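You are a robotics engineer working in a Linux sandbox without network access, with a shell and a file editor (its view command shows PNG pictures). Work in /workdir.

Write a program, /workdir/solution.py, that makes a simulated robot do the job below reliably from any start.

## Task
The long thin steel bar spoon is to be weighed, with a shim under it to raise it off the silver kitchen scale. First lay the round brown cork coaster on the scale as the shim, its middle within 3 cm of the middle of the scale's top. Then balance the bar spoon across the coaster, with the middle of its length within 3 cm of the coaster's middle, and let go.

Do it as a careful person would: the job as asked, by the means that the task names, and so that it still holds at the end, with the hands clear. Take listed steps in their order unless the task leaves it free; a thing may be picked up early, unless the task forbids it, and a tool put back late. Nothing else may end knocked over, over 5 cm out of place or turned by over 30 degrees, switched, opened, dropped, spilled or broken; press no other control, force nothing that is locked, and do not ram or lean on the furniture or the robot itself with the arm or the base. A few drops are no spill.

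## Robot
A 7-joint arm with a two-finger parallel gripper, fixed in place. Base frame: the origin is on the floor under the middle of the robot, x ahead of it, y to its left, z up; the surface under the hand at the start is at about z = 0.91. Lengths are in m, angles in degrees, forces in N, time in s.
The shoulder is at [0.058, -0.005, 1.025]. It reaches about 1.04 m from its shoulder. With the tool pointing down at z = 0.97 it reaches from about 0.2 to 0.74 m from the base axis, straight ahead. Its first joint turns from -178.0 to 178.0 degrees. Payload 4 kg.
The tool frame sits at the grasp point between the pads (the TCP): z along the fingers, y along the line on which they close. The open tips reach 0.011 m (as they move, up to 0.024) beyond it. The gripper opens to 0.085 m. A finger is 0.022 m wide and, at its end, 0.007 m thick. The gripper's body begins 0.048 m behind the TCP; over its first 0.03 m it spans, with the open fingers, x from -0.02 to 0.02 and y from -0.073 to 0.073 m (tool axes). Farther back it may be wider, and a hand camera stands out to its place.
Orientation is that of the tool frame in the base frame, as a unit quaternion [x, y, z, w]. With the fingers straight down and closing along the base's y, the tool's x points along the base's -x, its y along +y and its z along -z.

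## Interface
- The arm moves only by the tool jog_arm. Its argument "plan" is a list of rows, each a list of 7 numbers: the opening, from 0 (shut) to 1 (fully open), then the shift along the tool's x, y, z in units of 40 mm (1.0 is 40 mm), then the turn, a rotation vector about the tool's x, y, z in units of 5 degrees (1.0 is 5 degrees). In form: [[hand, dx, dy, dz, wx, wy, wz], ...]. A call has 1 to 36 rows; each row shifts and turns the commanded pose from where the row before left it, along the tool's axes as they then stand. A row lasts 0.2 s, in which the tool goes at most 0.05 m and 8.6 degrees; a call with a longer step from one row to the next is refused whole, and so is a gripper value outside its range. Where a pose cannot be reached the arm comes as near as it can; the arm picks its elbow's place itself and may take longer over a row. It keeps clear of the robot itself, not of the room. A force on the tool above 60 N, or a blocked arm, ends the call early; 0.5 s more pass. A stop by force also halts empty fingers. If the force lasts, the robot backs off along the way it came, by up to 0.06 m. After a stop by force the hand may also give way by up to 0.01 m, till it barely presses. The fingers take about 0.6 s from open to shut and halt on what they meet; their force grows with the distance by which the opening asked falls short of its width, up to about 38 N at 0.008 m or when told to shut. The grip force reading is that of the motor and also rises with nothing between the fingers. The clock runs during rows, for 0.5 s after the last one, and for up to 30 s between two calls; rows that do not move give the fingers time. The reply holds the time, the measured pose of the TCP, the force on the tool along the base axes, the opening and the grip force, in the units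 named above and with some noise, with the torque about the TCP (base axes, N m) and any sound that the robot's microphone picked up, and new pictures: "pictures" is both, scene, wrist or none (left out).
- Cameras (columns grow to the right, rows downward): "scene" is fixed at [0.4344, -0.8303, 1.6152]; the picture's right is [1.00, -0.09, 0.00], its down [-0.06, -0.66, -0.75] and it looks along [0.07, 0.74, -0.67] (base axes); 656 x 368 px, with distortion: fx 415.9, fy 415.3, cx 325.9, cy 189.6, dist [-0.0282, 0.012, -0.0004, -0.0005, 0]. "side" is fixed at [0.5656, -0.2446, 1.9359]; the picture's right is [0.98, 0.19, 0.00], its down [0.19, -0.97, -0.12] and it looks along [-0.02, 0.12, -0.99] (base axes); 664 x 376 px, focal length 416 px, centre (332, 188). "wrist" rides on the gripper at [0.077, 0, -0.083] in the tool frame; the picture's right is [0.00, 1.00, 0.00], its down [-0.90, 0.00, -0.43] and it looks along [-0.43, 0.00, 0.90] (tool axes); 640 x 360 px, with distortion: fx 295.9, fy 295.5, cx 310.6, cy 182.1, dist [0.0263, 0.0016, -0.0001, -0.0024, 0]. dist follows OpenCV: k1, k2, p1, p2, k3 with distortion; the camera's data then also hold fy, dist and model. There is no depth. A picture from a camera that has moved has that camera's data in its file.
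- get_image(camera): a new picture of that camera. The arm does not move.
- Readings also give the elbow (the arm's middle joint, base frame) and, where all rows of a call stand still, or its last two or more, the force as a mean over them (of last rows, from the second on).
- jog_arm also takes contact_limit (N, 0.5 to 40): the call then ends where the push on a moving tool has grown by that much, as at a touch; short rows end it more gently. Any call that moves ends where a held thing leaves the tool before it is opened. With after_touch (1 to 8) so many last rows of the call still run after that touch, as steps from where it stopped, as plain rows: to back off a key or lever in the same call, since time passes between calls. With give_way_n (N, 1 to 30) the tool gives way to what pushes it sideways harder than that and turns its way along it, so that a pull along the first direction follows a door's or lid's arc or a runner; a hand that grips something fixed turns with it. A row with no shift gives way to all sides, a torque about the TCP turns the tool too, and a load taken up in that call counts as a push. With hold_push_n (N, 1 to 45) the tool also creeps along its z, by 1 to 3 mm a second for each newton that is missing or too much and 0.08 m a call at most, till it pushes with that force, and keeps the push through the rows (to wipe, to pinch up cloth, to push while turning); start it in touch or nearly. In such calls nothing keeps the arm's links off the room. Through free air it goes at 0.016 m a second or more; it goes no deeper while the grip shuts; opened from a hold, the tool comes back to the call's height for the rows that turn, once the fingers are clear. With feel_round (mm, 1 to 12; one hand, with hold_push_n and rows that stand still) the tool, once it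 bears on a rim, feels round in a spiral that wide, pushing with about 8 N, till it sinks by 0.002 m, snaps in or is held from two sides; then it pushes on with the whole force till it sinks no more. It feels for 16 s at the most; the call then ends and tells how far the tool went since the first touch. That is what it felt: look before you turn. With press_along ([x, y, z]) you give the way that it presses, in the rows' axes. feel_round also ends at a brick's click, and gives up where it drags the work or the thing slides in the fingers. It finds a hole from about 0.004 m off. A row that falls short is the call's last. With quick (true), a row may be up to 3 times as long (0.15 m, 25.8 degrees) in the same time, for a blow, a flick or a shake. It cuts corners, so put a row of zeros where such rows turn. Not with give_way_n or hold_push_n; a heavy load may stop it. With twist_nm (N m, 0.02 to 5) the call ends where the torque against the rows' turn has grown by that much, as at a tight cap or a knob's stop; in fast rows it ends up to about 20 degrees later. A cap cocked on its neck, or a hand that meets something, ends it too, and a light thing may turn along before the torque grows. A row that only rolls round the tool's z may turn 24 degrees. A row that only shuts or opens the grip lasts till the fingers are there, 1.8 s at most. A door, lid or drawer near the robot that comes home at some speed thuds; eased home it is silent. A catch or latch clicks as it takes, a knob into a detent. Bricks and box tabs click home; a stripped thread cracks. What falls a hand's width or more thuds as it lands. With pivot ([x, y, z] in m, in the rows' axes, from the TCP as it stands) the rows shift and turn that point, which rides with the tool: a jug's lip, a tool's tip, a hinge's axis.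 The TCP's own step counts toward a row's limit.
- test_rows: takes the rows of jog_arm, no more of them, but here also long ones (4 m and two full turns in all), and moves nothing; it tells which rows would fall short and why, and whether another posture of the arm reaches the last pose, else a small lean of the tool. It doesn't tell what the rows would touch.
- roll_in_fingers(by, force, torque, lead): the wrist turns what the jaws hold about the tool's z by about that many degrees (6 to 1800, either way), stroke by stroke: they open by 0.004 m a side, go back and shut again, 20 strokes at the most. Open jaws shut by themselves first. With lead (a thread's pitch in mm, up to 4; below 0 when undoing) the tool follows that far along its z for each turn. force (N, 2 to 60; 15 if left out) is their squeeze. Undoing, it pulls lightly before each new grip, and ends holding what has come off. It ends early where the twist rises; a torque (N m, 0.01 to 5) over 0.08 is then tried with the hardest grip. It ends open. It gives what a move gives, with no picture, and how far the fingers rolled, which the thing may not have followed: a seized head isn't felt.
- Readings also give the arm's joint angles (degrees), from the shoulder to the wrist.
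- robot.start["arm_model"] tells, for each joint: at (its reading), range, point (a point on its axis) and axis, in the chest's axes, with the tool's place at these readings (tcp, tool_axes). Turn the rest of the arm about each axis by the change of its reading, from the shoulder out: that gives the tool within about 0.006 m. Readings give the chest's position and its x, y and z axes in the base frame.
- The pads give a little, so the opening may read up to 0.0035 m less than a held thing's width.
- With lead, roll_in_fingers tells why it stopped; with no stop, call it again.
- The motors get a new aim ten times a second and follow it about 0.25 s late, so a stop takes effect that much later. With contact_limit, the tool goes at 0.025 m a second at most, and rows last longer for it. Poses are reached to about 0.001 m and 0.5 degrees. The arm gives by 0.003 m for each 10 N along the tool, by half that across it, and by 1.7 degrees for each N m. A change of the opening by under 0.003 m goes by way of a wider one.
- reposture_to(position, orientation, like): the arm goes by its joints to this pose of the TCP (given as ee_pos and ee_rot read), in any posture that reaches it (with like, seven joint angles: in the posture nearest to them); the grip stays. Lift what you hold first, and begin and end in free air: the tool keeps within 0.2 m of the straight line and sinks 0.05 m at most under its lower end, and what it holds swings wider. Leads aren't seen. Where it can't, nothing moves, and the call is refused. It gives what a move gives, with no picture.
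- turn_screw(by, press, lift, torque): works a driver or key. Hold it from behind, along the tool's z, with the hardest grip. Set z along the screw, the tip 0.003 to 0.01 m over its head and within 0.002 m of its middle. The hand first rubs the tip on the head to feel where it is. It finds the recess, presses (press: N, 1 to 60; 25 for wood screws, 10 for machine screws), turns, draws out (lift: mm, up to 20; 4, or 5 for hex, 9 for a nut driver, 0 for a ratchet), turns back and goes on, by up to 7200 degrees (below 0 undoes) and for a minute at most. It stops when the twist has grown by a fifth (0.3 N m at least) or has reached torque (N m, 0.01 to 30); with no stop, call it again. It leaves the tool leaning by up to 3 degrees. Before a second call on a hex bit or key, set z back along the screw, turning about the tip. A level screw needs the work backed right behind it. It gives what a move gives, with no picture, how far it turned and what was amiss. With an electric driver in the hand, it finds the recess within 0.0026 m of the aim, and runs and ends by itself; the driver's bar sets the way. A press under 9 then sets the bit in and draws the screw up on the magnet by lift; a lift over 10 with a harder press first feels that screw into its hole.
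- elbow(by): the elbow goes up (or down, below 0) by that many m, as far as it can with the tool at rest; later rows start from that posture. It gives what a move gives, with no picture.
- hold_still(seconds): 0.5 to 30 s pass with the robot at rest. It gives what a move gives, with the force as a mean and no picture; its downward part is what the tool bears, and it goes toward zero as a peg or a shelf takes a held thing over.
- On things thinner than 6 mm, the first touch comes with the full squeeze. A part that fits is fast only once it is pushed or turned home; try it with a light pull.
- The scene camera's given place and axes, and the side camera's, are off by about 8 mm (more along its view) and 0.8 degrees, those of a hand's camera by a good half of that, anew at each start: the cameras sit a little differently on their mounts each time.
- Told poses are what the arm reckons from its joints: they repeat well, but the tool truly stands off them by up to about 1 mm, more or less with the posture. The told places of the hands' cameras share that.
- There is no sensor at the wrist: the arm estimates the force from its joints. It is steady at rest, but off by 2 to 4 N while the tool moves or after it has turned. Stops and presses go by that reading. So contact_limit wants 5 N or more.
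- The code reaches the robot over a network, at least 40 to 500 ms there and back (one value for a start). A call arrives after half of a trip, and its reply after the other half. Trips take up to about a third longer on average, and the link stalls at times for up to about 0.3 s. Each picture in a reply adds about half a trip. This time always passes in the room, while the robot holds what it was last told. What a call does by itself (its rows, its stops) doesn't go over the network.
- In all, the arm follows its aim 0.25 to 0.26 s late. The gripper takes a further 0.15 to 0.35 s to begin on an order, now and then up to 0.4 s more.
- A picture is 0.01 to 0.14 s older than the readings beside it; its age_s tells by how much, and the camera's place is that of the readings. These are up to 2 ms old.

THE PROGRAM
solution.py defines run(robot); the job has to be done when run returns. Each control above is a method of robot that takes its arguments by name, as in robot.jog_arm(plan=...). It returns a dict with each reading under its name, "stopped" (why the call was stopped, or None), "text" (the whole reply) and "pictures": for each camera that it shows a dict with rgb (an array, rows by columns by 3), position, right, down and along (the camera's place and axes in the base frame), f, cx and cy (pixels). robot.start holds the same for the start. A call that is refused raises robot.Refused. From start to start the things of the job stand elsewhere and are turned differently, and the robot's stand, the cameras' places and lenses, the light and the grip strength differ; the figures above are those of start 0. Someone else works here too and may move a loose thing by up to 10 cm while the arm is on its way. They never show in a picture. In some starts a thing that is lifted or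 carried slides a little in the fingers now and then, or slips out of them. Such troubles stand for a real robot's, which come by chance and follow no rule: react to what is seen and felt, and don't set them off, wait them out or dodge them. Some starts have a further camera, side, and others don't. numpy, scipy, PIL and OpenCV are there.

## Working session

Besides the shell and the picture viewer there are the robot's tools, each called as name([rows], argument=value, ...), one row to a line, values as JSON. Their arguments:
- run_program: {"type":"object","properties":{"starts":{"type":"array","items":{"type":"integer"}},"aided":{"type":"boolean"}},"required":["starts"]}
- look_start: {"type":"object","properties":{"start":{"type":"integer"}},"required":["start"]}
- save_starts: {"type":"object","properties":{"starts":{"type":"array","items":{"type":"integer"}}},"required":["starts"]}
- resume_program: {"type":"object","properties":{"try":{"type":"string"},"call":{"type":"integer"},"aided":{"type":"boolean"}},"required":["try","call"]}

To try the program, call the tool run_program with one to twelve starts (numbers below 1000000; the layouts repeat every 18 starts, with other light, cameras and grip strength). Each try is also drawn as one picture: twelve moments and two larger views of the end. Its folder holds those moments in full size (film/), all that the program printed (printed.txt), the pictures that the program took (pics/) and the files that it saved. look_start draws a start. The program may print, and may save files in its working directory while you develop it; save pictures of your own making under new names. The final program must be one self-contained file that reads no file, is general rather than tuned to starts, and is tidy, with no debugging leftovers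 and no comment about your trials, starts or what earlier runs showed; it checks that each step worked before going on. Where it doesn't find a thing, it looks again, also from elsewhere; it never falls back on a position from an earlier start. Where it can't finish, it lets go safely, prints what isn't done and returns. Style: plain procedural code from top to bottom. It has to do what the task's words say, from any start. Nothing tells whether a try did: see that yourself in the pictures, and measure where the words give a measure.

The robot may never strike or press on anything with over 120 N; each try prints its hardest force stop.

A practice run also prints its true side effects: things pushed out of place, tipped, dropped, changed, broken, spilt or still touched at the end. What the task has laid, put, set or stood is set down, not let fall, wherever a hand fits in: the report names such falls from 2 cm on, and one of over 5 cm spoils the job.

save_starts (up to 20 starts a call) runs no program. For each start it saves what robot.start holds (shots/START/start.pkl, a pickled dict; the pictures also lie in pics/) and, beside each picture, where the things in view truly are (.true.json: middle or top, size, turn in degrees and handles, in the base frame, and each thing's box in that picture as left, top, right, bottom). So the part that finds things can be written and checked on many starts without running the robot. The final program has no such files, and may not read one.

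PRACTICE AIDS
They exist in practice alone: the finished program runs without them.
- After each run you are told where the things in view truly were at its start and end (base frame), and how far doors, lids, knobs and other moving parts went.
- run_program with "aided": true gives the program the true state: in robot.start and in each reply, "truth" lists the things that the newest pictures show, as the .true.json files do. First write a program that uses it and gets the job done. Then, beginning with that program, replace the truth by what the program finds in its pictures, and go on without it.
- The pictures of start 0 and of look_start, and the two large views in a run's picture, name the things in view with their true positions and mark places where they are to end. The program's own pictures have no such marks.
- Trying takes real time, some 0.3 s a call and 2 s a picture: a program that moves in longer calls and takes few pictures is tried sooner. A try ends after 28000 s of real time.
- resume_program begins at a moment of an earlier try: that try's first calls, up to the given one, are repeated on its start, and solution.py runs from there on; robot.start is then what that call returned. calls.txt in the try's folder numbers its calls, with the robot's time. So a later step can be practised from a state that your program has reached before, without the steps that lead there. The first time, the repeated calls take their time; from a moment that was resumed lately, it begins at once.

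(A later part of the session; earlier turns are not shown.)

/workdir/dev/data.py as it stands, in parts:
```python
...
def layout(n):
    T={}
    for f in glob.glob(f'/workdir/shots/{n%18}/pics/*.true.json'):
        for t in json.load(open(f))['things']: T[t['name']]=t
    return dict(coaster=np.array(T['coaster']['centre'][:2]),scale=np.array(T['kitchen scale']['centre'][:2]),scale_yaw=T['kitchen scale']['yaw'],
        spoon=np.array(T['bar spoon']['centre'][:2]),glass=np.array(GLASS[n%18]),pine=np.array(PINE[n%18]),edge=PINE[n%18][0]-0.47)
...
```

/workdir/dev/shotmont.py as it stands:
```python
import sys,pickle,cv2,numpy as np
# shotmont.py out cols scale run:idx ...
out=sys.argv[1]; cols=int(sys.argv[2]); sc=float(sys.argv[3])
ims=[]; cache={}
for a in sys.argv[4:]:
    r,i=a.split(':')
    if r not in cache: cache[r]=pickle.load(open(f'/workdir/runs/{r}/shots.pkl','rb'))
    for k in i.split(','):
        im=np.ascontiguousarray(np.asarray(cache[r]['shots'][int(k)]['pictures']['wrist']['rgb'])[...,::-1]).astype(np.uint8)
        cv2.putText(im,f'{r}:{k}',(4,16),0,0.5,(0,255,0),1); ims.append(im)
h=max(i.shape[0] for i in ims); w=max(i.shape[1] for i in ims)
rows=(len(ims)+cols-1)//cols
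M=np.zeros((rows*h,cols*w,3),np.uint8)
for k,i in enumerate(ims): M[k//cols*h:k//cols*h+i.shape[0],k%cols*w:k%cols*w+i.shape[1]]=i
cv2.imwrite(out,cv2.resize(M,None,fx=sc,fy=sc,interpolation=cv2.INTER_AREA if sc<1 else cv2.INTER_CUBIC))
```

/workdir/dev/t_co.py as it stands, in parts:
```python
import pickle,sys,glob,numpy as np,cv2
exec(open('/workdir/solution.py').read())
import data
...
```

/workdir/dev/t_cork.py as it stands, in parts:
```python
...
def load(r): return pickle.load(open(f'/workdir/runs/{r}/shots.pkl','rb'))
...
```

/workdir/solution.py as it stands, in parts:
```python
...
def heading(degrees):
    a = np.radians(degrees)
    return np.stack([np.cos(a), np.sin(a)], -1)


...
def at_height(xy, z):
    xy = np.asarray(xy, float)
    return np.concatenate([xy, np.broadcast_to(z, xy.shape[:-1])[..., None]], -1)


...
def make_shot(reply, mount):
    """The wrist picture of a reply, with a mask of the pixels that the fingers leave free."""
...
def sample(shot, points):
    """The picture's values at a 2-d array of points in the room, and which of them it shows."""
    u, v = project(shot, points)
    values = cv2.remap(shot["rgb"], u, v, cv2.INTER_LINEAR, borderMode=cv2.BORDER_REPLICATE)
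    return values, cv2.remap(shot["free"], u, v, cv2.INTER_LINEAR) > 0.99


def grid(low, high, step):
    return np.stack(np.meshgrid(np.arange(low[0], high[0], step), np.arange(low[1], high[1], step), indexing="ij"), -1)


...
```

run_program(starts=[72,74,75,76,77,78,79,80,82], aided=true)

```text
start 72: the program ran to its end; ended at 219 s after 92 calls; force stops 0; side effects: none; picture: runs/017_start72/film.png
truly, at the start (base frame, m): coaster middle [0.481, -0.051, 0.913], turned -88.0 degrees; kitchen scale middle [0.555, -0.36, 0.919], turned 101.0 degrees; bar spoon middle [0.73, 0.097, 0.914], turned 0.0 degrees; tall glass middle [0.77, -0.003, 0.985], turned -90.0 degrees; kitchen scale tare button middle [0.628, -0.289, 0.929], slid to -0.0 (shut 0.0, open 0.002); top back bar drawer middle [0.625, -0.193, 0.787], slid to 0.0 (shut 0.0, open 0.475)
truly, at the end (base frame, m): coaster middle [0.555, -0.36, 0.931], turned -112.0 degrees; kitchen scale middle [0.555, -0.36, 0.919], turned 101.0 degrees; bar spoon middle [0.555, -0.36, 0.936], turned -55.0 degrees; kitchen scale tare button middle [0.628, -0.289, 0.929], slid to -0.0 (shut 0.0, open 0.002); pineapple middle [0.85, -0.33, 1.045], turned -90.0 degrees; tall glass middle [0.77, -0.003, 0.985], turned -90.0 degrees
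truly, parts that move: kitchen scale tare button slides from 0 (shut) to 2 (open) mm: -0 at the start, -0 to -0 on the way, -0 at the end; top back bar drawer slides from 0 (shut) to 475 (open) mm: 0 at the start, 0 to 0 on the way, 0 at the end; tap lever turns from 0 (shut) to 40 (open) degrees: 0 at the start, 0 to 0 on the way, 0 at the end
A step did not work: it found no way there; nothing moved
Done: the coaster lies on the middle of the scale, with the spoon balanced across it.

start 74: the program ran to its end; ended at 196 s after 76 calls; force stops 0; side effects: none; picture: runs/017_start74/film.png
truly, at the start (base frame, m): coaster middle [0.626, -0.099, 0.913], turned 76.0 degrees; kitchen scale middle [0.545, -0.301, 0.919], turned -65.0 degrees; bar spoon middle [0.494, 0.092, 0.914], turned 0.0 degrees; tall glass middle [0.77, -0.005, 0.985], turned -90.0 degrees
truly, at the end (base frame, m): coaster middle [0.552, -0.296, 0.931], turned 58.0 degrees; kitchen scale middle [0.545, -0.301, 0.919], turned -65.0 degrees; bar spoon middle [0.55, -0.295, 0.936], turned -40.0 degrees; kitchen scale tare button middle [0.491, -0.388, 0.929], slid to -0.0 (shut 0.0, open 0.002); pineapple middle [0.85, -0.33, 1.045], turned -90.0 degrees; top back bar drawer middle [0.625, -0.193, 0.787], slid to 0.0 (shut 0.0, open 0.475); tall glass middle [0.77, -0.005, 0.985], turned -90.0 degrees
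truly, parts that move: kitchen scale tare button slides from 0 (shut) to 2 (open) mm: -0 at the start, -0 to -0 on the way, -0 at the end; top back bar drawer slides from 0 (shut) to 475 (open) mm: 0 at the start, 0 to 0 on the way, 0 at the end; second back bar drawer slides from 0 (shut) to 475 (open) mm: 0 at the start, 0 to 0 on the way, 0 at the end; third back bar drawer slides from 0 (shut) to 475 (open) mm: 0 at the start, 0 to 0 on the way, 0 at the end
Done: the coaster lies on the middle of the scale, with the spoon balanced across it.

start 75: the program ran to its end; ended at 206 s after 72 calls; force stops 0; side effects: none; picture: runs/017_start75/film.png
truly, at the start (base frame, m): coaster middle [0.657, -0.016, 0.913], turned -72.0 degrees; kitchen scale middle [0.592, -0.338, 0.919], turned 61.0 degrees; bar spoon middle [0.789, 0.075, 0.914], turned 0.0 degrees
truly, at the end (base frame, m): coaster middle [0.59, -0.338, 0.931], turned -105.0 degrees; kitchen scale middle [0.592, -0.338, 0.919], turned 61.0 degrees; bar spoon middle [0.59, -0.335, 0.936], turned 40.0 degrees; kitchen scale tare button middle [0.694, -0.332, 0.929], slid to -0.0 (shut 0.0, open 0.002); pineapple middle [0.9, -0.33, 1.045], turned -90.0 degrees; tall glass middle [0.82, -0.149, 0.985], turned -90.0 degrees
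truly, parts that move: tap spout turns from 0 (shut) to 60 (open) degrees: 0 at the start, 0 to 0 on the way, 0 at the end; kitchen scale tare button slides from 0 (shut) to 2 (open) mm: -0 at the start, -0 to -0 on the way, -0 at the end; top back bar drawer slides from 0 (shut) to 475 (open) mm: 0 at the start, 0 to 0 on the way, 0 at the end; tap lever turns from 0 (shut) to 40 (open) degrees: 0 at the start, 0 to 0 on the way, 0 at the end
Done: the coaster lies on the middle of the scale, with the spoon balanced across it.

start 76: the program ran to its end; ended at 485 s after 196 calls; force stops 0; side effects: none; picture: runs/017_start76/film.png
truly, at the start (base frame, m): coaster middle [0.499, -0.136, 0.913], turned -156.0 degrees; kitchen scale middle [0.467, -0.377, 0.919], turned -95.0 degrees; bar spoon middle [0.533, 0.085, 0.914], turned 0.0 degrees; tall glass middle [0.692, -0.14, 0.985], turned -90.0 degrees
truly, at the end (base frame, m): coaster middle [0.47, -0.377, 0.931], turned 175.0 degrees; kitchen scale middle [0.467, -0.377, 0.919], turned -95.0 degrees; bar spoon middle [0.47, -0.376, 0.936], turned 60.0 degrees; kitchen scale tare button middle [0.376, -0.424, 0.929], slid to -0.0 (shut 0.0, open 0.002); tall glass middle [0.692, -0.14, 0.985], turned -90.0 degrees
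truly, parts that move: kitchen scale tare button slides from 0 (shut) to 2 (open) mm: -0 at the start, -0 to -0 on the way, -0 at the end; tap spout turns from 0 (shut) to 60 (open) degrees: 0 at the start, 0 to 0 on the way, 0 at the end; tap lever turns from 0 (shut) to 40 (open) degrees: 0 at the start, 0 to 0 on the way, 0 at the end; top back bar drawer slides from 0 (shut) to 475 (open) mm: 0 at the start, 0 to 0 on the way, 0 at the end
A step did not work: the spoon is not where it was
A step did not work: the spoon is not where it was
A step did not work: the spoon is not where it was
A step did not work: the spoon is not where it was
Done: the coaster lies on the middle of the scale, with the spoon balanced across it.

start 77: the program ran to its end; ended at 210 s after 78 calls; force stops 0; side effects: none; picture: runs/017_start77/film.png
truly, at the start (base frame, m): coaster middle [0.649, -0.13, 0.913], turned 167.0 degrees; kitchen scale middle [0.574, -0.314, 0.919], turned 92.0 degrees; bar spoon middle [0.695, 0.031, 0.914], turned 0.0 degrees
truly, at the end (base frame, m): coaster middle [0.574, -0.314, 0.931], turned 152.0 degrees; kitchen scale middle [0.574, -0.314, 0.919], turned 92.0 degrees; bar spoon middle [0.572, -0.308, 0.936], turned -65.0 degrees; kitchen scale tare button middle [0.658, -0.257, 0.929], slid to -0.0 (shut 0.0, open 0.002); tall glass middle [0.82, -0.181, 0.985], turned -90.0 degrees; pineapple middle [0.9, -0.38, 1.045], turned -90.0 degrees
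truly, parts that move: kitchen scale tare button slides from 0 (shut) to 2 (open) mm: -0 at the start, -0 to -0 on the way, -0 at the end; tap spout turns from 0 (shut) to 60 (open) degrees: 0 at the start, 0 to 0 on the way, 0 at the end; top back bar drawer slides from 0 (shut) to 475 (open) mm: 0 at the start, 0 to 0 on the way, 0 at the end; tap lever turns from 0 (shut) to 40 (open) degrees: 0 at the start, 0 to 0 on the way, 0 at the end
Done: the coaster lies on the middle of the scale, with the spoon balanced across it.

start 78: the program ran to its end; ended at 187 s after 74 calls; force stops 0; side effects: none; picture: runs/017_start78/film.png
truly, at the start (base frame, m): coaster middle [0.404, -0.098, 0.913], turned 119.0 degrees; kitchen scale middle [0.485, -0.356, 0.919], turned 17.0 degrees; bar spoon middle [0.743, 0.033, 0.914], turned 0.0 degrees
truly, at the end (base frame, m): coaster middle [0.484, -0.357, 0.931], turned 101.0 degrees; kitchen scale middle [0.485, -0.356, 0.919], turned 17.0 degrees; bar spoon middle [0.485, -0.355, 0.936], turned 0.0 degrees; kitchen scale tare button middle [0.563, -0.422, 0.929], slid to -0.0 (shut 0.0, open 0.002); pineapple middle [0.8, -0.33, 1.045], turned -90.0 degrees
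truly, parts that move: kitchen scale tare button slides from 0 (shut) to 2 (open) mm: -0 at the start, -0 to -0 on the way, -0 at the end; top back bar drawer slides from 0 (shut) to 475 (open) mm: 0 at the start, 0 to 0 on the way, 0 at the end; tap lever turns from 0 (shut) to 40 (open) degrees: 0 at the start, 0 to 0 on the way, 0 at the end; tap spout turns from 0 (shut) to 60 (open) degrees: 0 at the start, 0 to 0 on the way, 0 at the end
Done: the coaster lies on the middle of the scale, with the spoon balanced across it.

start 79: the program ran to its end; ended at 210 s after 80 calls; force stops 0; side effects: none; picture: runs/017_start79/film.png
truly, at the start (base frame, m): coaster middle [0.619, -0.246, 0.913], turned -1.0 degrees; kitchen scale middle [0.455, -0.347, 0.919], turned 9.0 degrees; bar spoon middle [0.511, -0.095, 0.914], turned 0.0 degrees; tall glass middle [0.77, -0.223, 0.985], turned -90.0 degrees; kitchen scale tare button middle [0.523, -0.423, 0.929], slid to -0.0 (shut 0.0, open 0.002); top back bar drawer middle [0.625, -0.193, 0.787], slid to 0.0 (shut 0.0, open 0.475)
truly, at the end (base frame, m): coaster middle [0.453, -0.347, 0.931], turned -15.0 degrees; kitchen scale middle [0.454, -0.348, 0.919], turned 10.0 degrees; bar spoon middle [0.455, -0.347, 0.936], turned -1.0 degrees; kitchen scale tare button middle [0.522, -0.424, 0.929], slid to -0.0 (shut 0.0, open 0.002); tall glass middle [0.77, -0.223, 0.985], turned -90.0 degrees; top back bar drawer middle [0.625, -0.193, 0.787], slid to 0.0 (shut 0.0, open 0.475); pineapple middle [0.85, -0.33, 1.045], turned -90.0 degrees
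truly, parts that move: kitchen scale tare button slides from 0 (shut) to 2 (open) mm: -0 at the start, -0 to -0 on the way, -0 at the end; top back bar drawer slides from 0 (shut) to 475 (open) mm: 0 at the start, 0 to 0 on the way, 0 at the end; tap spout turns from 0 (shut) to 60 (open) degrees: 0 at the start, 0 to 0 on the way, 0 at the end; second back bar drawer slides from 0 (shut) to 475 (open) mm: 0 at the start, 0 to 0 on the way, 0 at the end; third back bar drawer slides from 0 (shut) to 475 (open) mm: 0 at the start, 0 to 0 on the way, 0 at the end
Done: the coaster lies on the middle of the scale, with the spoon balanced across it.

start 80: the program ran to its end; ended at 207 s after 79 calls; force stops 0; side effects: none; picture: runs/017_start80/film.png
truly, at the start (base frame, m): coaster middle [0.553, -0.134, 0.913], turned -159.0 degrees; kitchen scale middle [0.608, -0.332, 0.919], turned -98.0 degrees; bar spoon middle [0.763, -0.036, 0.914], turned 0.0 degrees
truly, at the end (base frame, m): coaster middle [0.606, -0.332, 0.931], turned 163.0 degrees; kitchen scale middle [0.608, -0.332, 0.919], turned -98.0 degrees; bar spoon middle [0.607, -0.334, 0.936], turned -75.0 degrees; tall glass middle [0.77, -0.178, 0.985], turned -90.0 degrees; kitchen scale tare button middle [0.515, -0.374, 0.929], slid to -0.0 (shut 0.0, open 0.002); pineapple middle [0.85, -0.33, 1.045], turned -90.0 degrees; top back bar drawer middle [0.625, -0.193, 0.787], slid to 0.0 (shut 0.0, open 0.475)
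truly, parts that move: kitchen scale tare button slides from 0 (shut) to 2 (open) mm: -0 at the start, -0 to -0 on the way, -0 at the end; tap spout turns from 0 (shut) to 60 (open) degrees: 0 at the start, 0 to 0 on the way, 0 at the end; top back bar drawer slides from 0 (shut) to 475 (open) mm: 0 at the start, 0 to 0 on the way, 0 at the end; second back bar drawer slides from 0 (shut) to 475 (open) mm: 0 at the start, 0 to 0 on the way, 0 at the end; third back bar drawer slides from 0 (shut) to 475 (open) mm: 0 at the start, 0 to 0 on the way, 0 at the end; tap lever turns from 0 (shut) to 40 (open) degrees: 0 at the start, 0 to 0 on the way, 0 at the end
Done: the coaster lies on the middle of the scale, with the spoon balanced across it.

start 82: the program ran to its end; ended at 268 s after 109 calls; force stops 0; side effects: none; picture: runs/017_start82/film.png
truly, at the start (base frame, m): coaster middle [0.579, -0.033, 0.913], turned -117.0 degrees; kitchen scale middle [0.55, -0.276, 0.919], turned -157.0 degrees; bar spoon middle [0.645, 0.065, 0.914], turned 0.0 degrees; kitchen scale tare button middle [0.465, -0.219, 0.929], slid to -0.0 (shut 0.0, open 0.002); tall glass middle [0.731, -0.09, 0.985], turned -90.0 degrees; top back bar drawer middle [0.625, -0.193, 0.787], slid to 0.0 (shut 0.0, open 0.475)
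truly, at the end (base frame, m): coaster middle [0.551, -0.276, 0.931], turned -128.0 degrees; kitchen scale middle [0.55, -0.276, 0.919], turned -157.0 degrees; bar spoon middle [0.551, -0.277, 0.936], turned 0.0 degrees; kitchen scale tare button middle [0.465, -0.219, 0.929], slid to -0.0 (shut 0.0, open 0.002); tall glass middle [0.731, -0.09, 0.985], turned -90.0 degrees; top back bar drawer middle [0.625, -0.193, 0.787], slid to 0.0 (shut 0.0, open 0.475); pineapple middle [0.85, -0.33, 1.045], turned -90.0 degrees
truly, parts that move: kitchen scale tare button slides from 0 (shut) to 2 (open) mm: -0 at the start, -0 to -0 on the way, -0 at the end; top back bar drawer slides from 0 (shut) to 475 (open) mm: 0 at the start, 0 to 0 on the way, 0 at the end; tap spout turns from 0 (shut) to 60 (open) degrees: 0 at the start, 0 to 0 on the way, 0 at the end; second back bar drawer slides from 0 (shut) to 475 (open) mm: 0 at the start, 0 to 0 on the way, 0 at the end; tap lever turns from 0 (shut) to 40 (open) degrees: 0 at the start, 0 to 0 on the way, 0 at the end
Done: the coaster lies on the middle of the scale, with the spoon balanced across it.
```

```bash
cd /workdir/runs; for n in 72 82; do echo == $n; grep -v '^\[8\]' 017_start$n/log.txt | cut -c1-150 | sed 's/stopped in row.*got/../' | grep -v "err \[.*(0\.[5-9]\|err \[.*(1 " ; done; echo; grep -h spoon 017_start*/log.txt | grep -v '^\[8\]' | grep -v "0.913 \] err" | cut -c1-150 | head -30; grep -h scale_from 017_start*/log.txt; grep -n -i "refus\|reposture" 017_start72/calls.txt | cut -c1-260
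```

```text
== 72
posts ([ 0.7719 -0.001 ] [ 0.8279 -0.32  ])
slide [ 0.4805 -0.0497] [ 0.3925 -0.06  ] 6.691 0 0.0967
pinch (0 40) [ 0.3921 -0.0595] [ 0.3779 -0.0019]
TROUBLE it found no way there; nothing moved
[20] t=102.4 edge [ 0.3781 -0.0028] err None (1 0.82)
posts ([ 0.7691 -0.001 ] [ 0.8081 -0.315 ])
pinch (0 40) [ 0.3923 -0.0595] [ 0.3781 -0.0028]
scale_from_hand [  0.5538  -0.3598 101.6806] [  0.555   -0.3586 101.6823] 0.4062 1 0.006
grasp 0.1877 12 0
stopped stopped in row 7: the force on the tool changed by as much as was asked; the commanded pose now lies on the row's line, as far along as the to
carry [0.5581 0.1    0.981 ] -0.01232 -55
stopped stopped in row 8: the force on the tool changed by as much as was asked; the commanded pose now lies on the row's line, as far along as the to
release 0.004 [ 0.001  -0.      0.0008]
[27] t=207.6 spoon None err None (0.43 [  0.562  -0.369 124.833] 0.913 0.7 0.01 0.42) (0.555 -0.36 0.936) 4
[28] t=214.1 spoon None err None (0.44 [  0.562  -0.369 124.833] 0.913 0.7 0.01 0.43) (0.555 -0.36 0.936) 4
[29] t=218.5 spoon [  0.5548  -0.3595 304.7292   0.937 ] err [-0.2  0.5] (0.3 [  0.554  -0.359 304.729] 0.937 0.57 0.3 0.51)
== 82
posts ([ 0.7299 -0.091 ] [ 0.8259 -0.325 ])
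[9] t=61.9 scale None err None (0.26 [ 0.5657 -0.3116 22.9251] 0.34 0.49 0.77) (0.55 -0.276 0.919) 0
slide [ 0.5803 -0.0346] [ 0.3948 -0.13  ] 27.2 0 0.02171
[12] t=87.7 scale None err None (0.43 [ 0.5501 -0.2781 23.3608] 0.43 0.54 1) (0.55 -0.276 0.919) 0
pinch (0 40) [ 0.3952 -0.131 ] [0.3809 0.0042]
scale_from_hand [ 0.5486 -0.2796 22.5695] [ 0.5508 -0.2787 23.2644] 0.15 1 0.0061
DOUBT scale None [ 0.5508 -0.2787] None
slide [ 0.4308 -0.1301] [ 0.3947 -0.15  ] 28.84 0 0.0161
stopped stopped in row 4: the force on the tool changed by as much as was asked; the commanded pose now lies on the row's line, as far along as the to
slide [ 0.4586 -0.0755] [ 0.395 -0.08 ] 4.085 0 0.0407
[19] t=179.8 scale None err None (0.34 [ 0.55   -0.2778 23.1815] 0.34 0.49 1) (0.55 -0.276 0.919) 0
pinch (0 40) [ 0.3968 -0.0817] [0.3809 0.0042]
scale_from_hand [ 0.5492 -0.2794 23.0407] [ 0.5508 -0.2787 23.4198] 0.1625 0.8462 0.0061
grasp -0.1042 6 0
stopped stopped in row 6: the force on the tool changed by as much as was asked; the commanded pose now lies on the row's line, as far along as the to
carry [ 0.5109 -0.05    0.981 ] -0.2362 0
stopped stopped in row 8: the force on the tool changed by as much as was asked; the commanded pose now lies on the row's line, as far along as the to
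release 0.004 [ 0.0003 -0.0005  0.0008]
[26] t=268.3 spoon [  0.552   -0.2803 360.396    0.937 ] err [ 1.  -3.3] (0.4 [  0.544  -0.282 359.042] 0.925 0.53 0.01 0.56)

[27] t=207.6 spoon None err None (0.43 [  0.562  -0.369 124.833] 0.913 0.7 0.01 0.42) (0.555 -0.36 0.936) 4
[28] t=214.1 spoon None err None (0.44 [  0.562  -0.369 124.833] 0.913 0.7 0.01 0.43) (0.555 -0.36 0.936) 4
[29] t=218.5 spoon [  0.5548  -0.3595 304.7292   0.937 ] err [-0.2  0.5] (0.3 [  0.554  -0.359 304.729] 0.937 0.57 0.3 0.51)
[16] t=165.7 spoon [0.495 0.092 0.    0.913] err [1. 0.] (0.57 [0.495 0.092 0.   ] 0.913 0.9 0.22 0.52)
[19] t=196.1 spoon [  0.5539  -0.2974 320.2083   0.937 ] err [ 3.9 -2.4] (0.33 [  0.553  -0.296 320.   ] 0.937 0.65 0.18 0.4)
[17] t=186.8 spoon None err None (0.28 [ 0.589 -0.335 38.833] 0.937 0.52 0.09 0.39) (0.59 -0.335 0.936) 3
[18] t=194.6 spoon None err None (0.29 [ 0.59  -0.335 38.188] 0.937 0.48 0.02 0.41) (0.59 -0.335 0.936) 3
[19] t=200.4 spoon None err None (0.2 [ 0.595 -0.333 40.958] 0.925 0.4 0.04 0.31) (0.59 -0.335 0.936) 3
[20] t=205.8 spoon [ 0.589  -0.3366 38.7499  0.937 ] err [-1.  -1.6] (0.32 [ 0.589 -0.336 38.625] 0.937 0.59 0.02 0.35)
[17] t=166.9 spoon None err None (0.33 [  0.538   0.085 358.709] 0.913 0.74 0.17 0.3) (0.533 0.085 0.914) 0
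[18] t=171.4 spoon None err None (0.34 [  0.522   0.091 181.291] 0.937 0.56 0.15 0.5) (0.533 0.085 0.914) 0
[22] t=206.9 spoon None err None (0.31 [ 0.483 -0.36  61.479] 0.913 0.5 0.04 0.43) (0.47 -0.376 0.936) 4
[23] t=213.9 spoon None err None (0.31 [ 0.483 -0.361 61.458] 0.913 0.51 0.06 0.44) (0.47 -0.376 0.936) 4
[24] t=218.4 spoon None err None (0.27 [ 0.468 -0.392 59.25 ] 0.913 0.33 0.01 0.62) (0.47 -0.376 0.936) 4
[25] t=224.7 spoon None err None (0.31 [ 0.468 -0.387 58.917] 0.937 0.48 0.02 0.47) (0.47 -0.376 0.936) 4
TROUBLE the spoon is not where it was
[34] t=255.3 spoon [ 0.47   -0.3779 60.5209  0.937 ] err [-0.  -1.9] (0.38 [ 0.47  -0.378 60.521] 0.937 0.52 0.07 0.59)
[35] t=277.7 spoon None err None (0.28 [ 0.481 -0.365 61.896] 0.913 0.47 0.09 0.47) (0.47 -0.376 0.936) 4
[36] t=284.2 spoon None err None (0.28 [ 0.483 -0.361 61.896] 0.913 0.47 0.05 0.42) (0.47 -0.376 0.936) 4
[37] t=288.3 spoon None err None (0.26 [ 0.469 -0.386 59.146] 0.925 0.32 0 0.63) (0.47 -0.376 0.936) 4
[38] t=292.8 spoon None err None (0.38 [ 0.472 -0.378 59.25 ] 0.937 0.55 0 0.5) (0.47 -0.376 0.936) 4
TROUBLE the spoon is not where it was
[47] t=320.4 spoon [ 0.4697 -0.3824 59.1666  0.937 ] err [-0.3 -6.4] (0.36 [ 0.47  -0.382 59.167] 0.937 0.48 0.04 0.58)
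[48] t=340.3 spoon None err None (0.28 [ 0.483 -0.361 61.667] 0.913 0.46 0.05 0.44) (0.47 -0.376 0.936) 4
[49] t=347.0 spoon None err None (0.29 [  0.48   -0.365 421.708] 0.925 0.46 0.04 0.45) (0.47 -0.376 0.936) 4
[50] t=351.2 spoon None err None (0.24 [ 0.468 -0.39  58.729] 0.925 0.31 0 0.57) (0.47 -0.376 0.936) 4
[51] t=355.9 spoon None err None (0.25 [  0.46   -0.403 239.583] 0.913 0.53 0.1 0.32) (0.47 -0.376 0.936) 4
TROUBLE the spoon is not where it was
[60] t=385.6 spoon [ 0.4708 -0.3814 59.2501  0.937 ] err [ 0.8 -5.4] (0.38 [ 0.471 -0.381 59.25 ] 0.937 0.49 0.03 0.6)
[61] t=404.4 spoon None err None (0.29 [ 0.483 -0.361 61.479] 0.913 0.5 0.07 0.43) (0.47 -0.376 0.936) 4
scale_from_hand [  0.5538  -0.3598 101.6806] [  0.555   -0.3586 101.6823] 0.4062 1 0.006
scale_from_hand [  0.5451  -0.3027 115.5351] [  0.5456  -0.3011 115.1708] 0.4188 1 0.0059
scale_from_hand [ 0.5952 -0.3403 60.8888] [ 0.59   -0.3362 60.7588] 0.2562 1 0.0059
scale_from_hand [ 0.5097 -0.3821 85.0118] [ 0.5037 -0.38   84.7928] 0.3312 0.7547 0.0061
scale_from_hand [ 0.5736 -0.3135 91.8532] [ 0.5747 -0.3133 91.6987] 0.325 1 0.0061
scale_from_hand [ 0.4848 -0.3557 18.0874] [ 0.4843 -0.3558 16.7225] 0.1812 0.9655 0.0061
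scale_from_hand [ 0.4538 -0.3488  9.6169] [ 0.4544 -0.3483  9.3302] 0.2875 0.7609 0.0059
scale_from_hand [ 0.6069 -0.3333 81.6304] [ 0.6075 -0.3318 81.7094] 0.325 1 0.0059
scale_from_hand [ 0.5486 -0.2796 22.5695] [ 0.5508 -0.2787 23.2644] 0.15 1 0.0061
scale_from_hand [ 0.5492 -0.2794 23.0407] [ 0.5508 -0.2787 23.4198] 0.1625 0.8462 0.0061
1:1 7.0 s reposture_to
32:32 80.6 s reposture_to
53:53 128.7 s reposture_to
67:67 165.3 s reposture_to
```

```bash
cd /workdir/runs; head -24 017_start76/log.txt | cut -c1-170 | sed 's/stopped in row.*//' ; sed -n 14,22p 017_start82/log.txt | cut -c1-170;  grep "row 4" 017_start82/log.txt | cut -c140-; cd ..; python dev/shotmont.py /tmp/m.png 3 0.8 017_start76:9,12,13,14,17,22 017_start82:14,15,16
```

```text
[8] t=32.5 edge [ 0.3795 -0.0011] err None (1 0.96)
[8] t=32.5 scale [ 0.4681 -0.3765 84.7372] err [1.1 0.5] (0.64 [ 0.4681 -0.3765 84.7372] 0.68 1 0.95)
[8] t=32.5 coaster [ 0.4996 -0.1357] err [0.6 0.3] (0.96 [ 0.4996 -0.1357] 0.916 1 0.08 1 1)
[8] t=32.5 spoon [0.532  0.086  0.1042 0.913 ] err [-1.  1.] (0.63 [0.532 0.086 0.104] 0.913 0.99 0.33 0.57)
posts ([ 0.6925 -0.139 ] [ 0.8295 -0.375 ])
[9] t=65.3 coaster [ 0.4995 -0.1357] err [0.5 0.3] (0.96 [ 0.4995 -0.1357] 0.916 1 0.08 1 1)
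[9] t=65.3 scale None err None (0.38 [ 0.5038 -0.3797 84.4445] 0.53 0.63 0.72) (0.467 -0.377 0.919) 0
[10] t=72.8 scale [ 0.4674 -0.3774 84.8556] err [ 0.4 -0.4] (0.68 [ 0.4674 -0.3774 84.8556] 0.68 1 1)
slide [ 0.4995 -0.1357] [ 0.3942 -0.19  ] 27.26 0 0.0211
[11] t=82.4 coaster [ 0.4997 -0.1357] err [0.7 0.3] (1 [ 0.4997 -0.1357] 0.916 1 -0 0.22 1)
[12] t=92.5 coaster [ 0.395  -0.1894] err [ 1.  -0.4] (0.84 [ 0.395  -0.1894] 0.916 1 0.31 1 1)
[12] t=92.5 scale [ 0.5037 -0.38   84.7928] err [36.7 -3. ] (0.64 [ 0.5037 -0.38   84.7928] 0.8 0.66 0.8)
pinch (0 40) [ 0.395  -0.1894] [ 0.3795 -0.0011]
scale_from_hand [ 0.5097 -0.3821 85.0118] [ 0.5037 -0.38   84.7928] 0.3312 0.7547 0.0061
[14] t=143.5 coaster [ 0.5044 -0.3807] err [0.4 0.3] (0.88 [ 0.5044 -0.3807] 0.934 1 0.16 1 0.96)
[14] t=143.5 scale [ 0.4676 -0.3771 84.6052] err [ 0.6 -0.1] (0.62 [ 0.4676 -0.3771 84.6052] 0.62 0.95 1)
slide [ 0.5044 -0.3807] [ 0.4676 -0.3771] -5.531 32 0.001409
[15] t=152.1 coaster [ 0.5039 -0.3808] err [-0.1  0.2] (0.92 [ 0.5039 -0.3808] 0.934 1 0.15 0.23 1)
[16] t=160.0 coaster [ 0.4699 -0.377 ] err [-0.1 -0. ] (0.88 [ 0.4699 -0.377 ] 0.934 1 0.13 1 0.94)
[16] t=160.0 scale [ 0.4674 -0.3774 84.8375] err [ 0.4 -0.4] (0.68 [ 0.4674 -0.3774 84.8375] 0.68 1 1)
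[17] t=166.9 spoon None err None (0.33 [  0.538   0.085 358.709] 0.913 0.74 0.17 0.3) (0.533 0.085 0.914) 0
[18] t=171.4 spoon None err None (0.34 [  0.522   0.091 181.291] 0.937 0.56 0.15 0.5) (0.533 0.085 0.914) 0
[19] t=176.5 spoon [0.532  0.0863 0.3125 0.913 ] err [-1.   1.3] (0.65 [0.532 0.086 0.313] 0.913 0.95 0.01 0.5)
grasp 0.3125 6 0
pinch (0 40) [ 0.3952 -0.131 ] [0.3809 0.0042]
scale_from_hand [ 0.5486 -0.2796 22.5695] [ 0.5508 -0.2787 23.2644] 0.15 1 0.0061
DOUBT scale None [ 0.5508 -0.2787] None
[15] t=144.9 scale [ 0.5512 -0.2787 23.3508] err [ 1.2 -2.7] (0.73 [ 0.5512 -0.2787 23.3508] 0.73 0.96 1)
[16] t=149.7 coaster [ 0.4308 -0.1301] err [ 0.8 -2.1] (0.9 [ 0.4308 -0.1301] 0.916 0.99 0.09 1 0.95)
[16] t=149.7 scale [ 0.5502 -0.2782 23.2555] err [ 0.2 -2.2] (0.68 [ 0.5502 -0.2782 23.2555] 0.68 0.62 1)
slide [ 0.4308 -0.1301] [ 0.3947 -0.15  ] 28.84 0 0.0161
stopped stopped in row 4: the force on the tool changed by as much as was asked; the commanded pose now lies on the row's line, as far along as the tool got [ 0.4754 -0.1
[17] t=163.1 coaster [ 0.4586 -0.0755] err [ 0.6 -1.5] (0.96 [ 0.4586 -0.0755] 0.916 1 0.07 1 1)
g as the tool got [ 0.4754 -0.105   0.9267] 0.0851
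```

View /tmp/m.png

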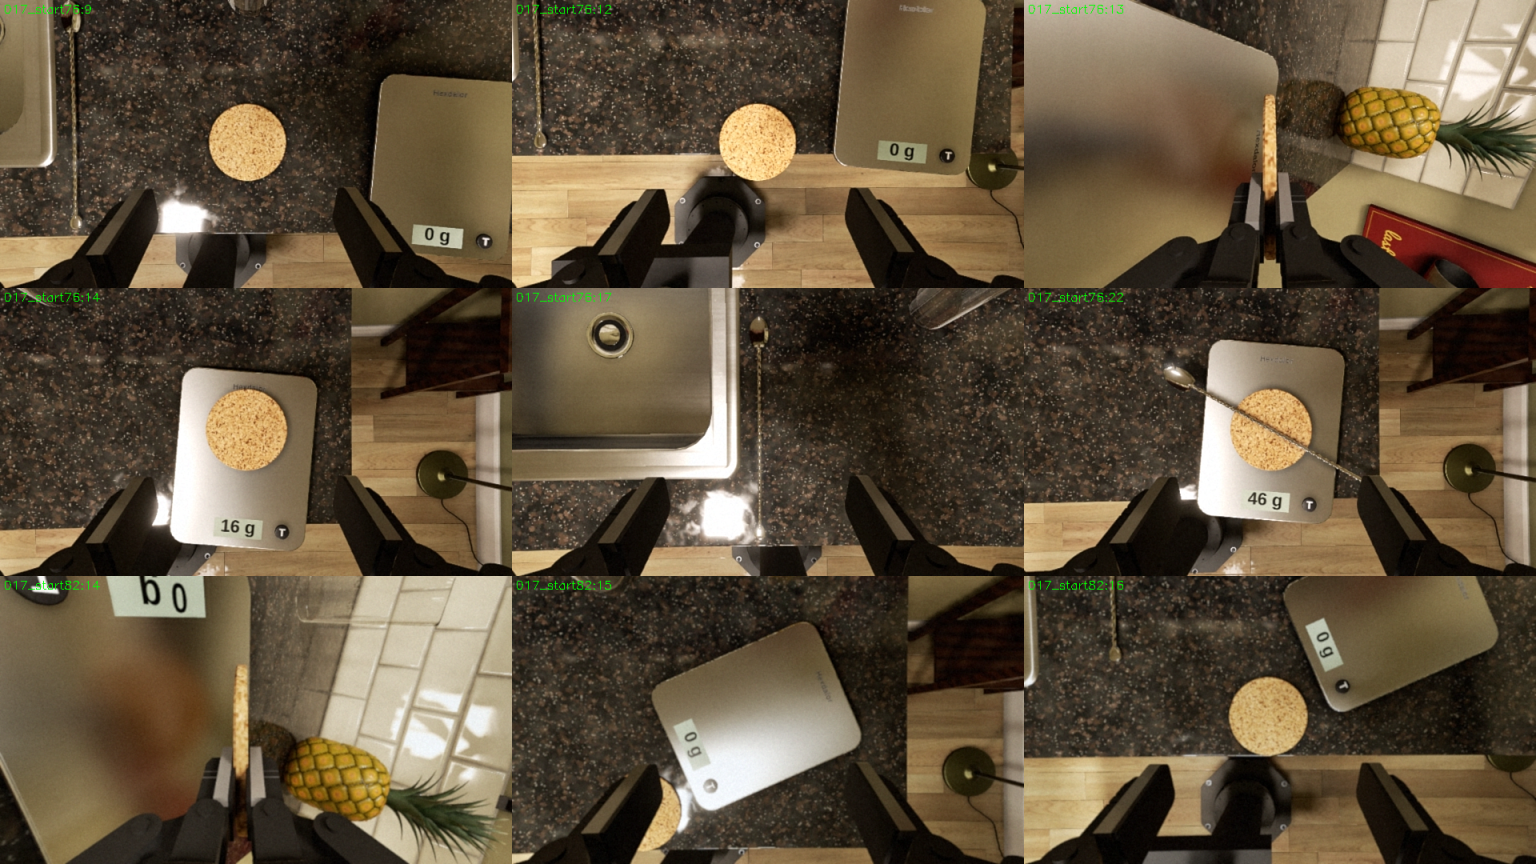

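```bash
cd /workdir/dev && cat > spdata.py <<'E'
import pickle,glob,numpy as np
import data
def singles(pat,make_shot):
    for f in sorted(glob.glob(f'/workdir/runs/{pat}_start*/shots.pkl')):
        D=pickle.load(open(f,'rb')); n=int(f.split('start')[1].split('/')[0]); L=data.layout(n)
        log=open(f.replace('shots.pkl','log.txt')).read().splitlines()
        ks=[int(l[1:l.index(']')]) for l in log if l.startswith('[') and ' spoon ' in l]
        surv=[int(l[1:l.index(']')]) for l in log if l.startswith('[') and ' edge ' in l]
        sc=None; seen=[]
        for k,rep in enumerate(D['shots']):
            T={t['name'].split()[-1]:t for t in rep.get('truth',[])}
            sc=T.get('scale',sc)
            if k not in ks or k in surv or 'spoon' not in T: continue
            if any(np.linalg.norm(np.array(rep['ee_pos'])-p)<0.01 and np.allclose(c,T['spoon']['centre']) for p,c in seen): continue
            seen.append((np.array(rep['ee_pos']),T['spoon']['centre']))
            room=dict(edge=np.array([L['edge'],0]),scale=np.array([*sc['centre'][:2],sc['yaw']] if sc else [*L['scale'],L['scale_yaw']]))
            yield (n,k),make_shot(rep,D['mount']),room,T['spoon']
E
cat > t_strip.py <<'E'
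exec(open('/workdir/solution.py').read())
import spdata,sys
rows=[]
for tag,sh,room,t in spdata.singles(sys.argv[1],make_shot):
    local=grid((-0.18,-0.022),(0.18,0.022),0.0007)
    turn=t['yaw']; c=np.array(t['centre'])
    rgb,seen=sample(sh,at_height(c[:2]+local@np.array([heading(turn),heading(turn+90)]),c[2]))
    im=np.ascontiguousarray((rgb*(0.4+0.6*seen[...,None]))[...,::-1].transpose(1,0,2)).astype(np.uint8)
    cv2.putText(im,f'{tag[0]}:{tag[1]}',(0,10),0,0.35,(0,255,0),1); rows.append(im)
while len(rows)%3: rows.append(0*rows[0])
cv2.imwrite('/tmp/m.png',np.hstack([np.vstack(rows[i::3]) for i in range(3)])); print(len(rows))
E
python t_strip.py '01[67]'
```

```text
30
```

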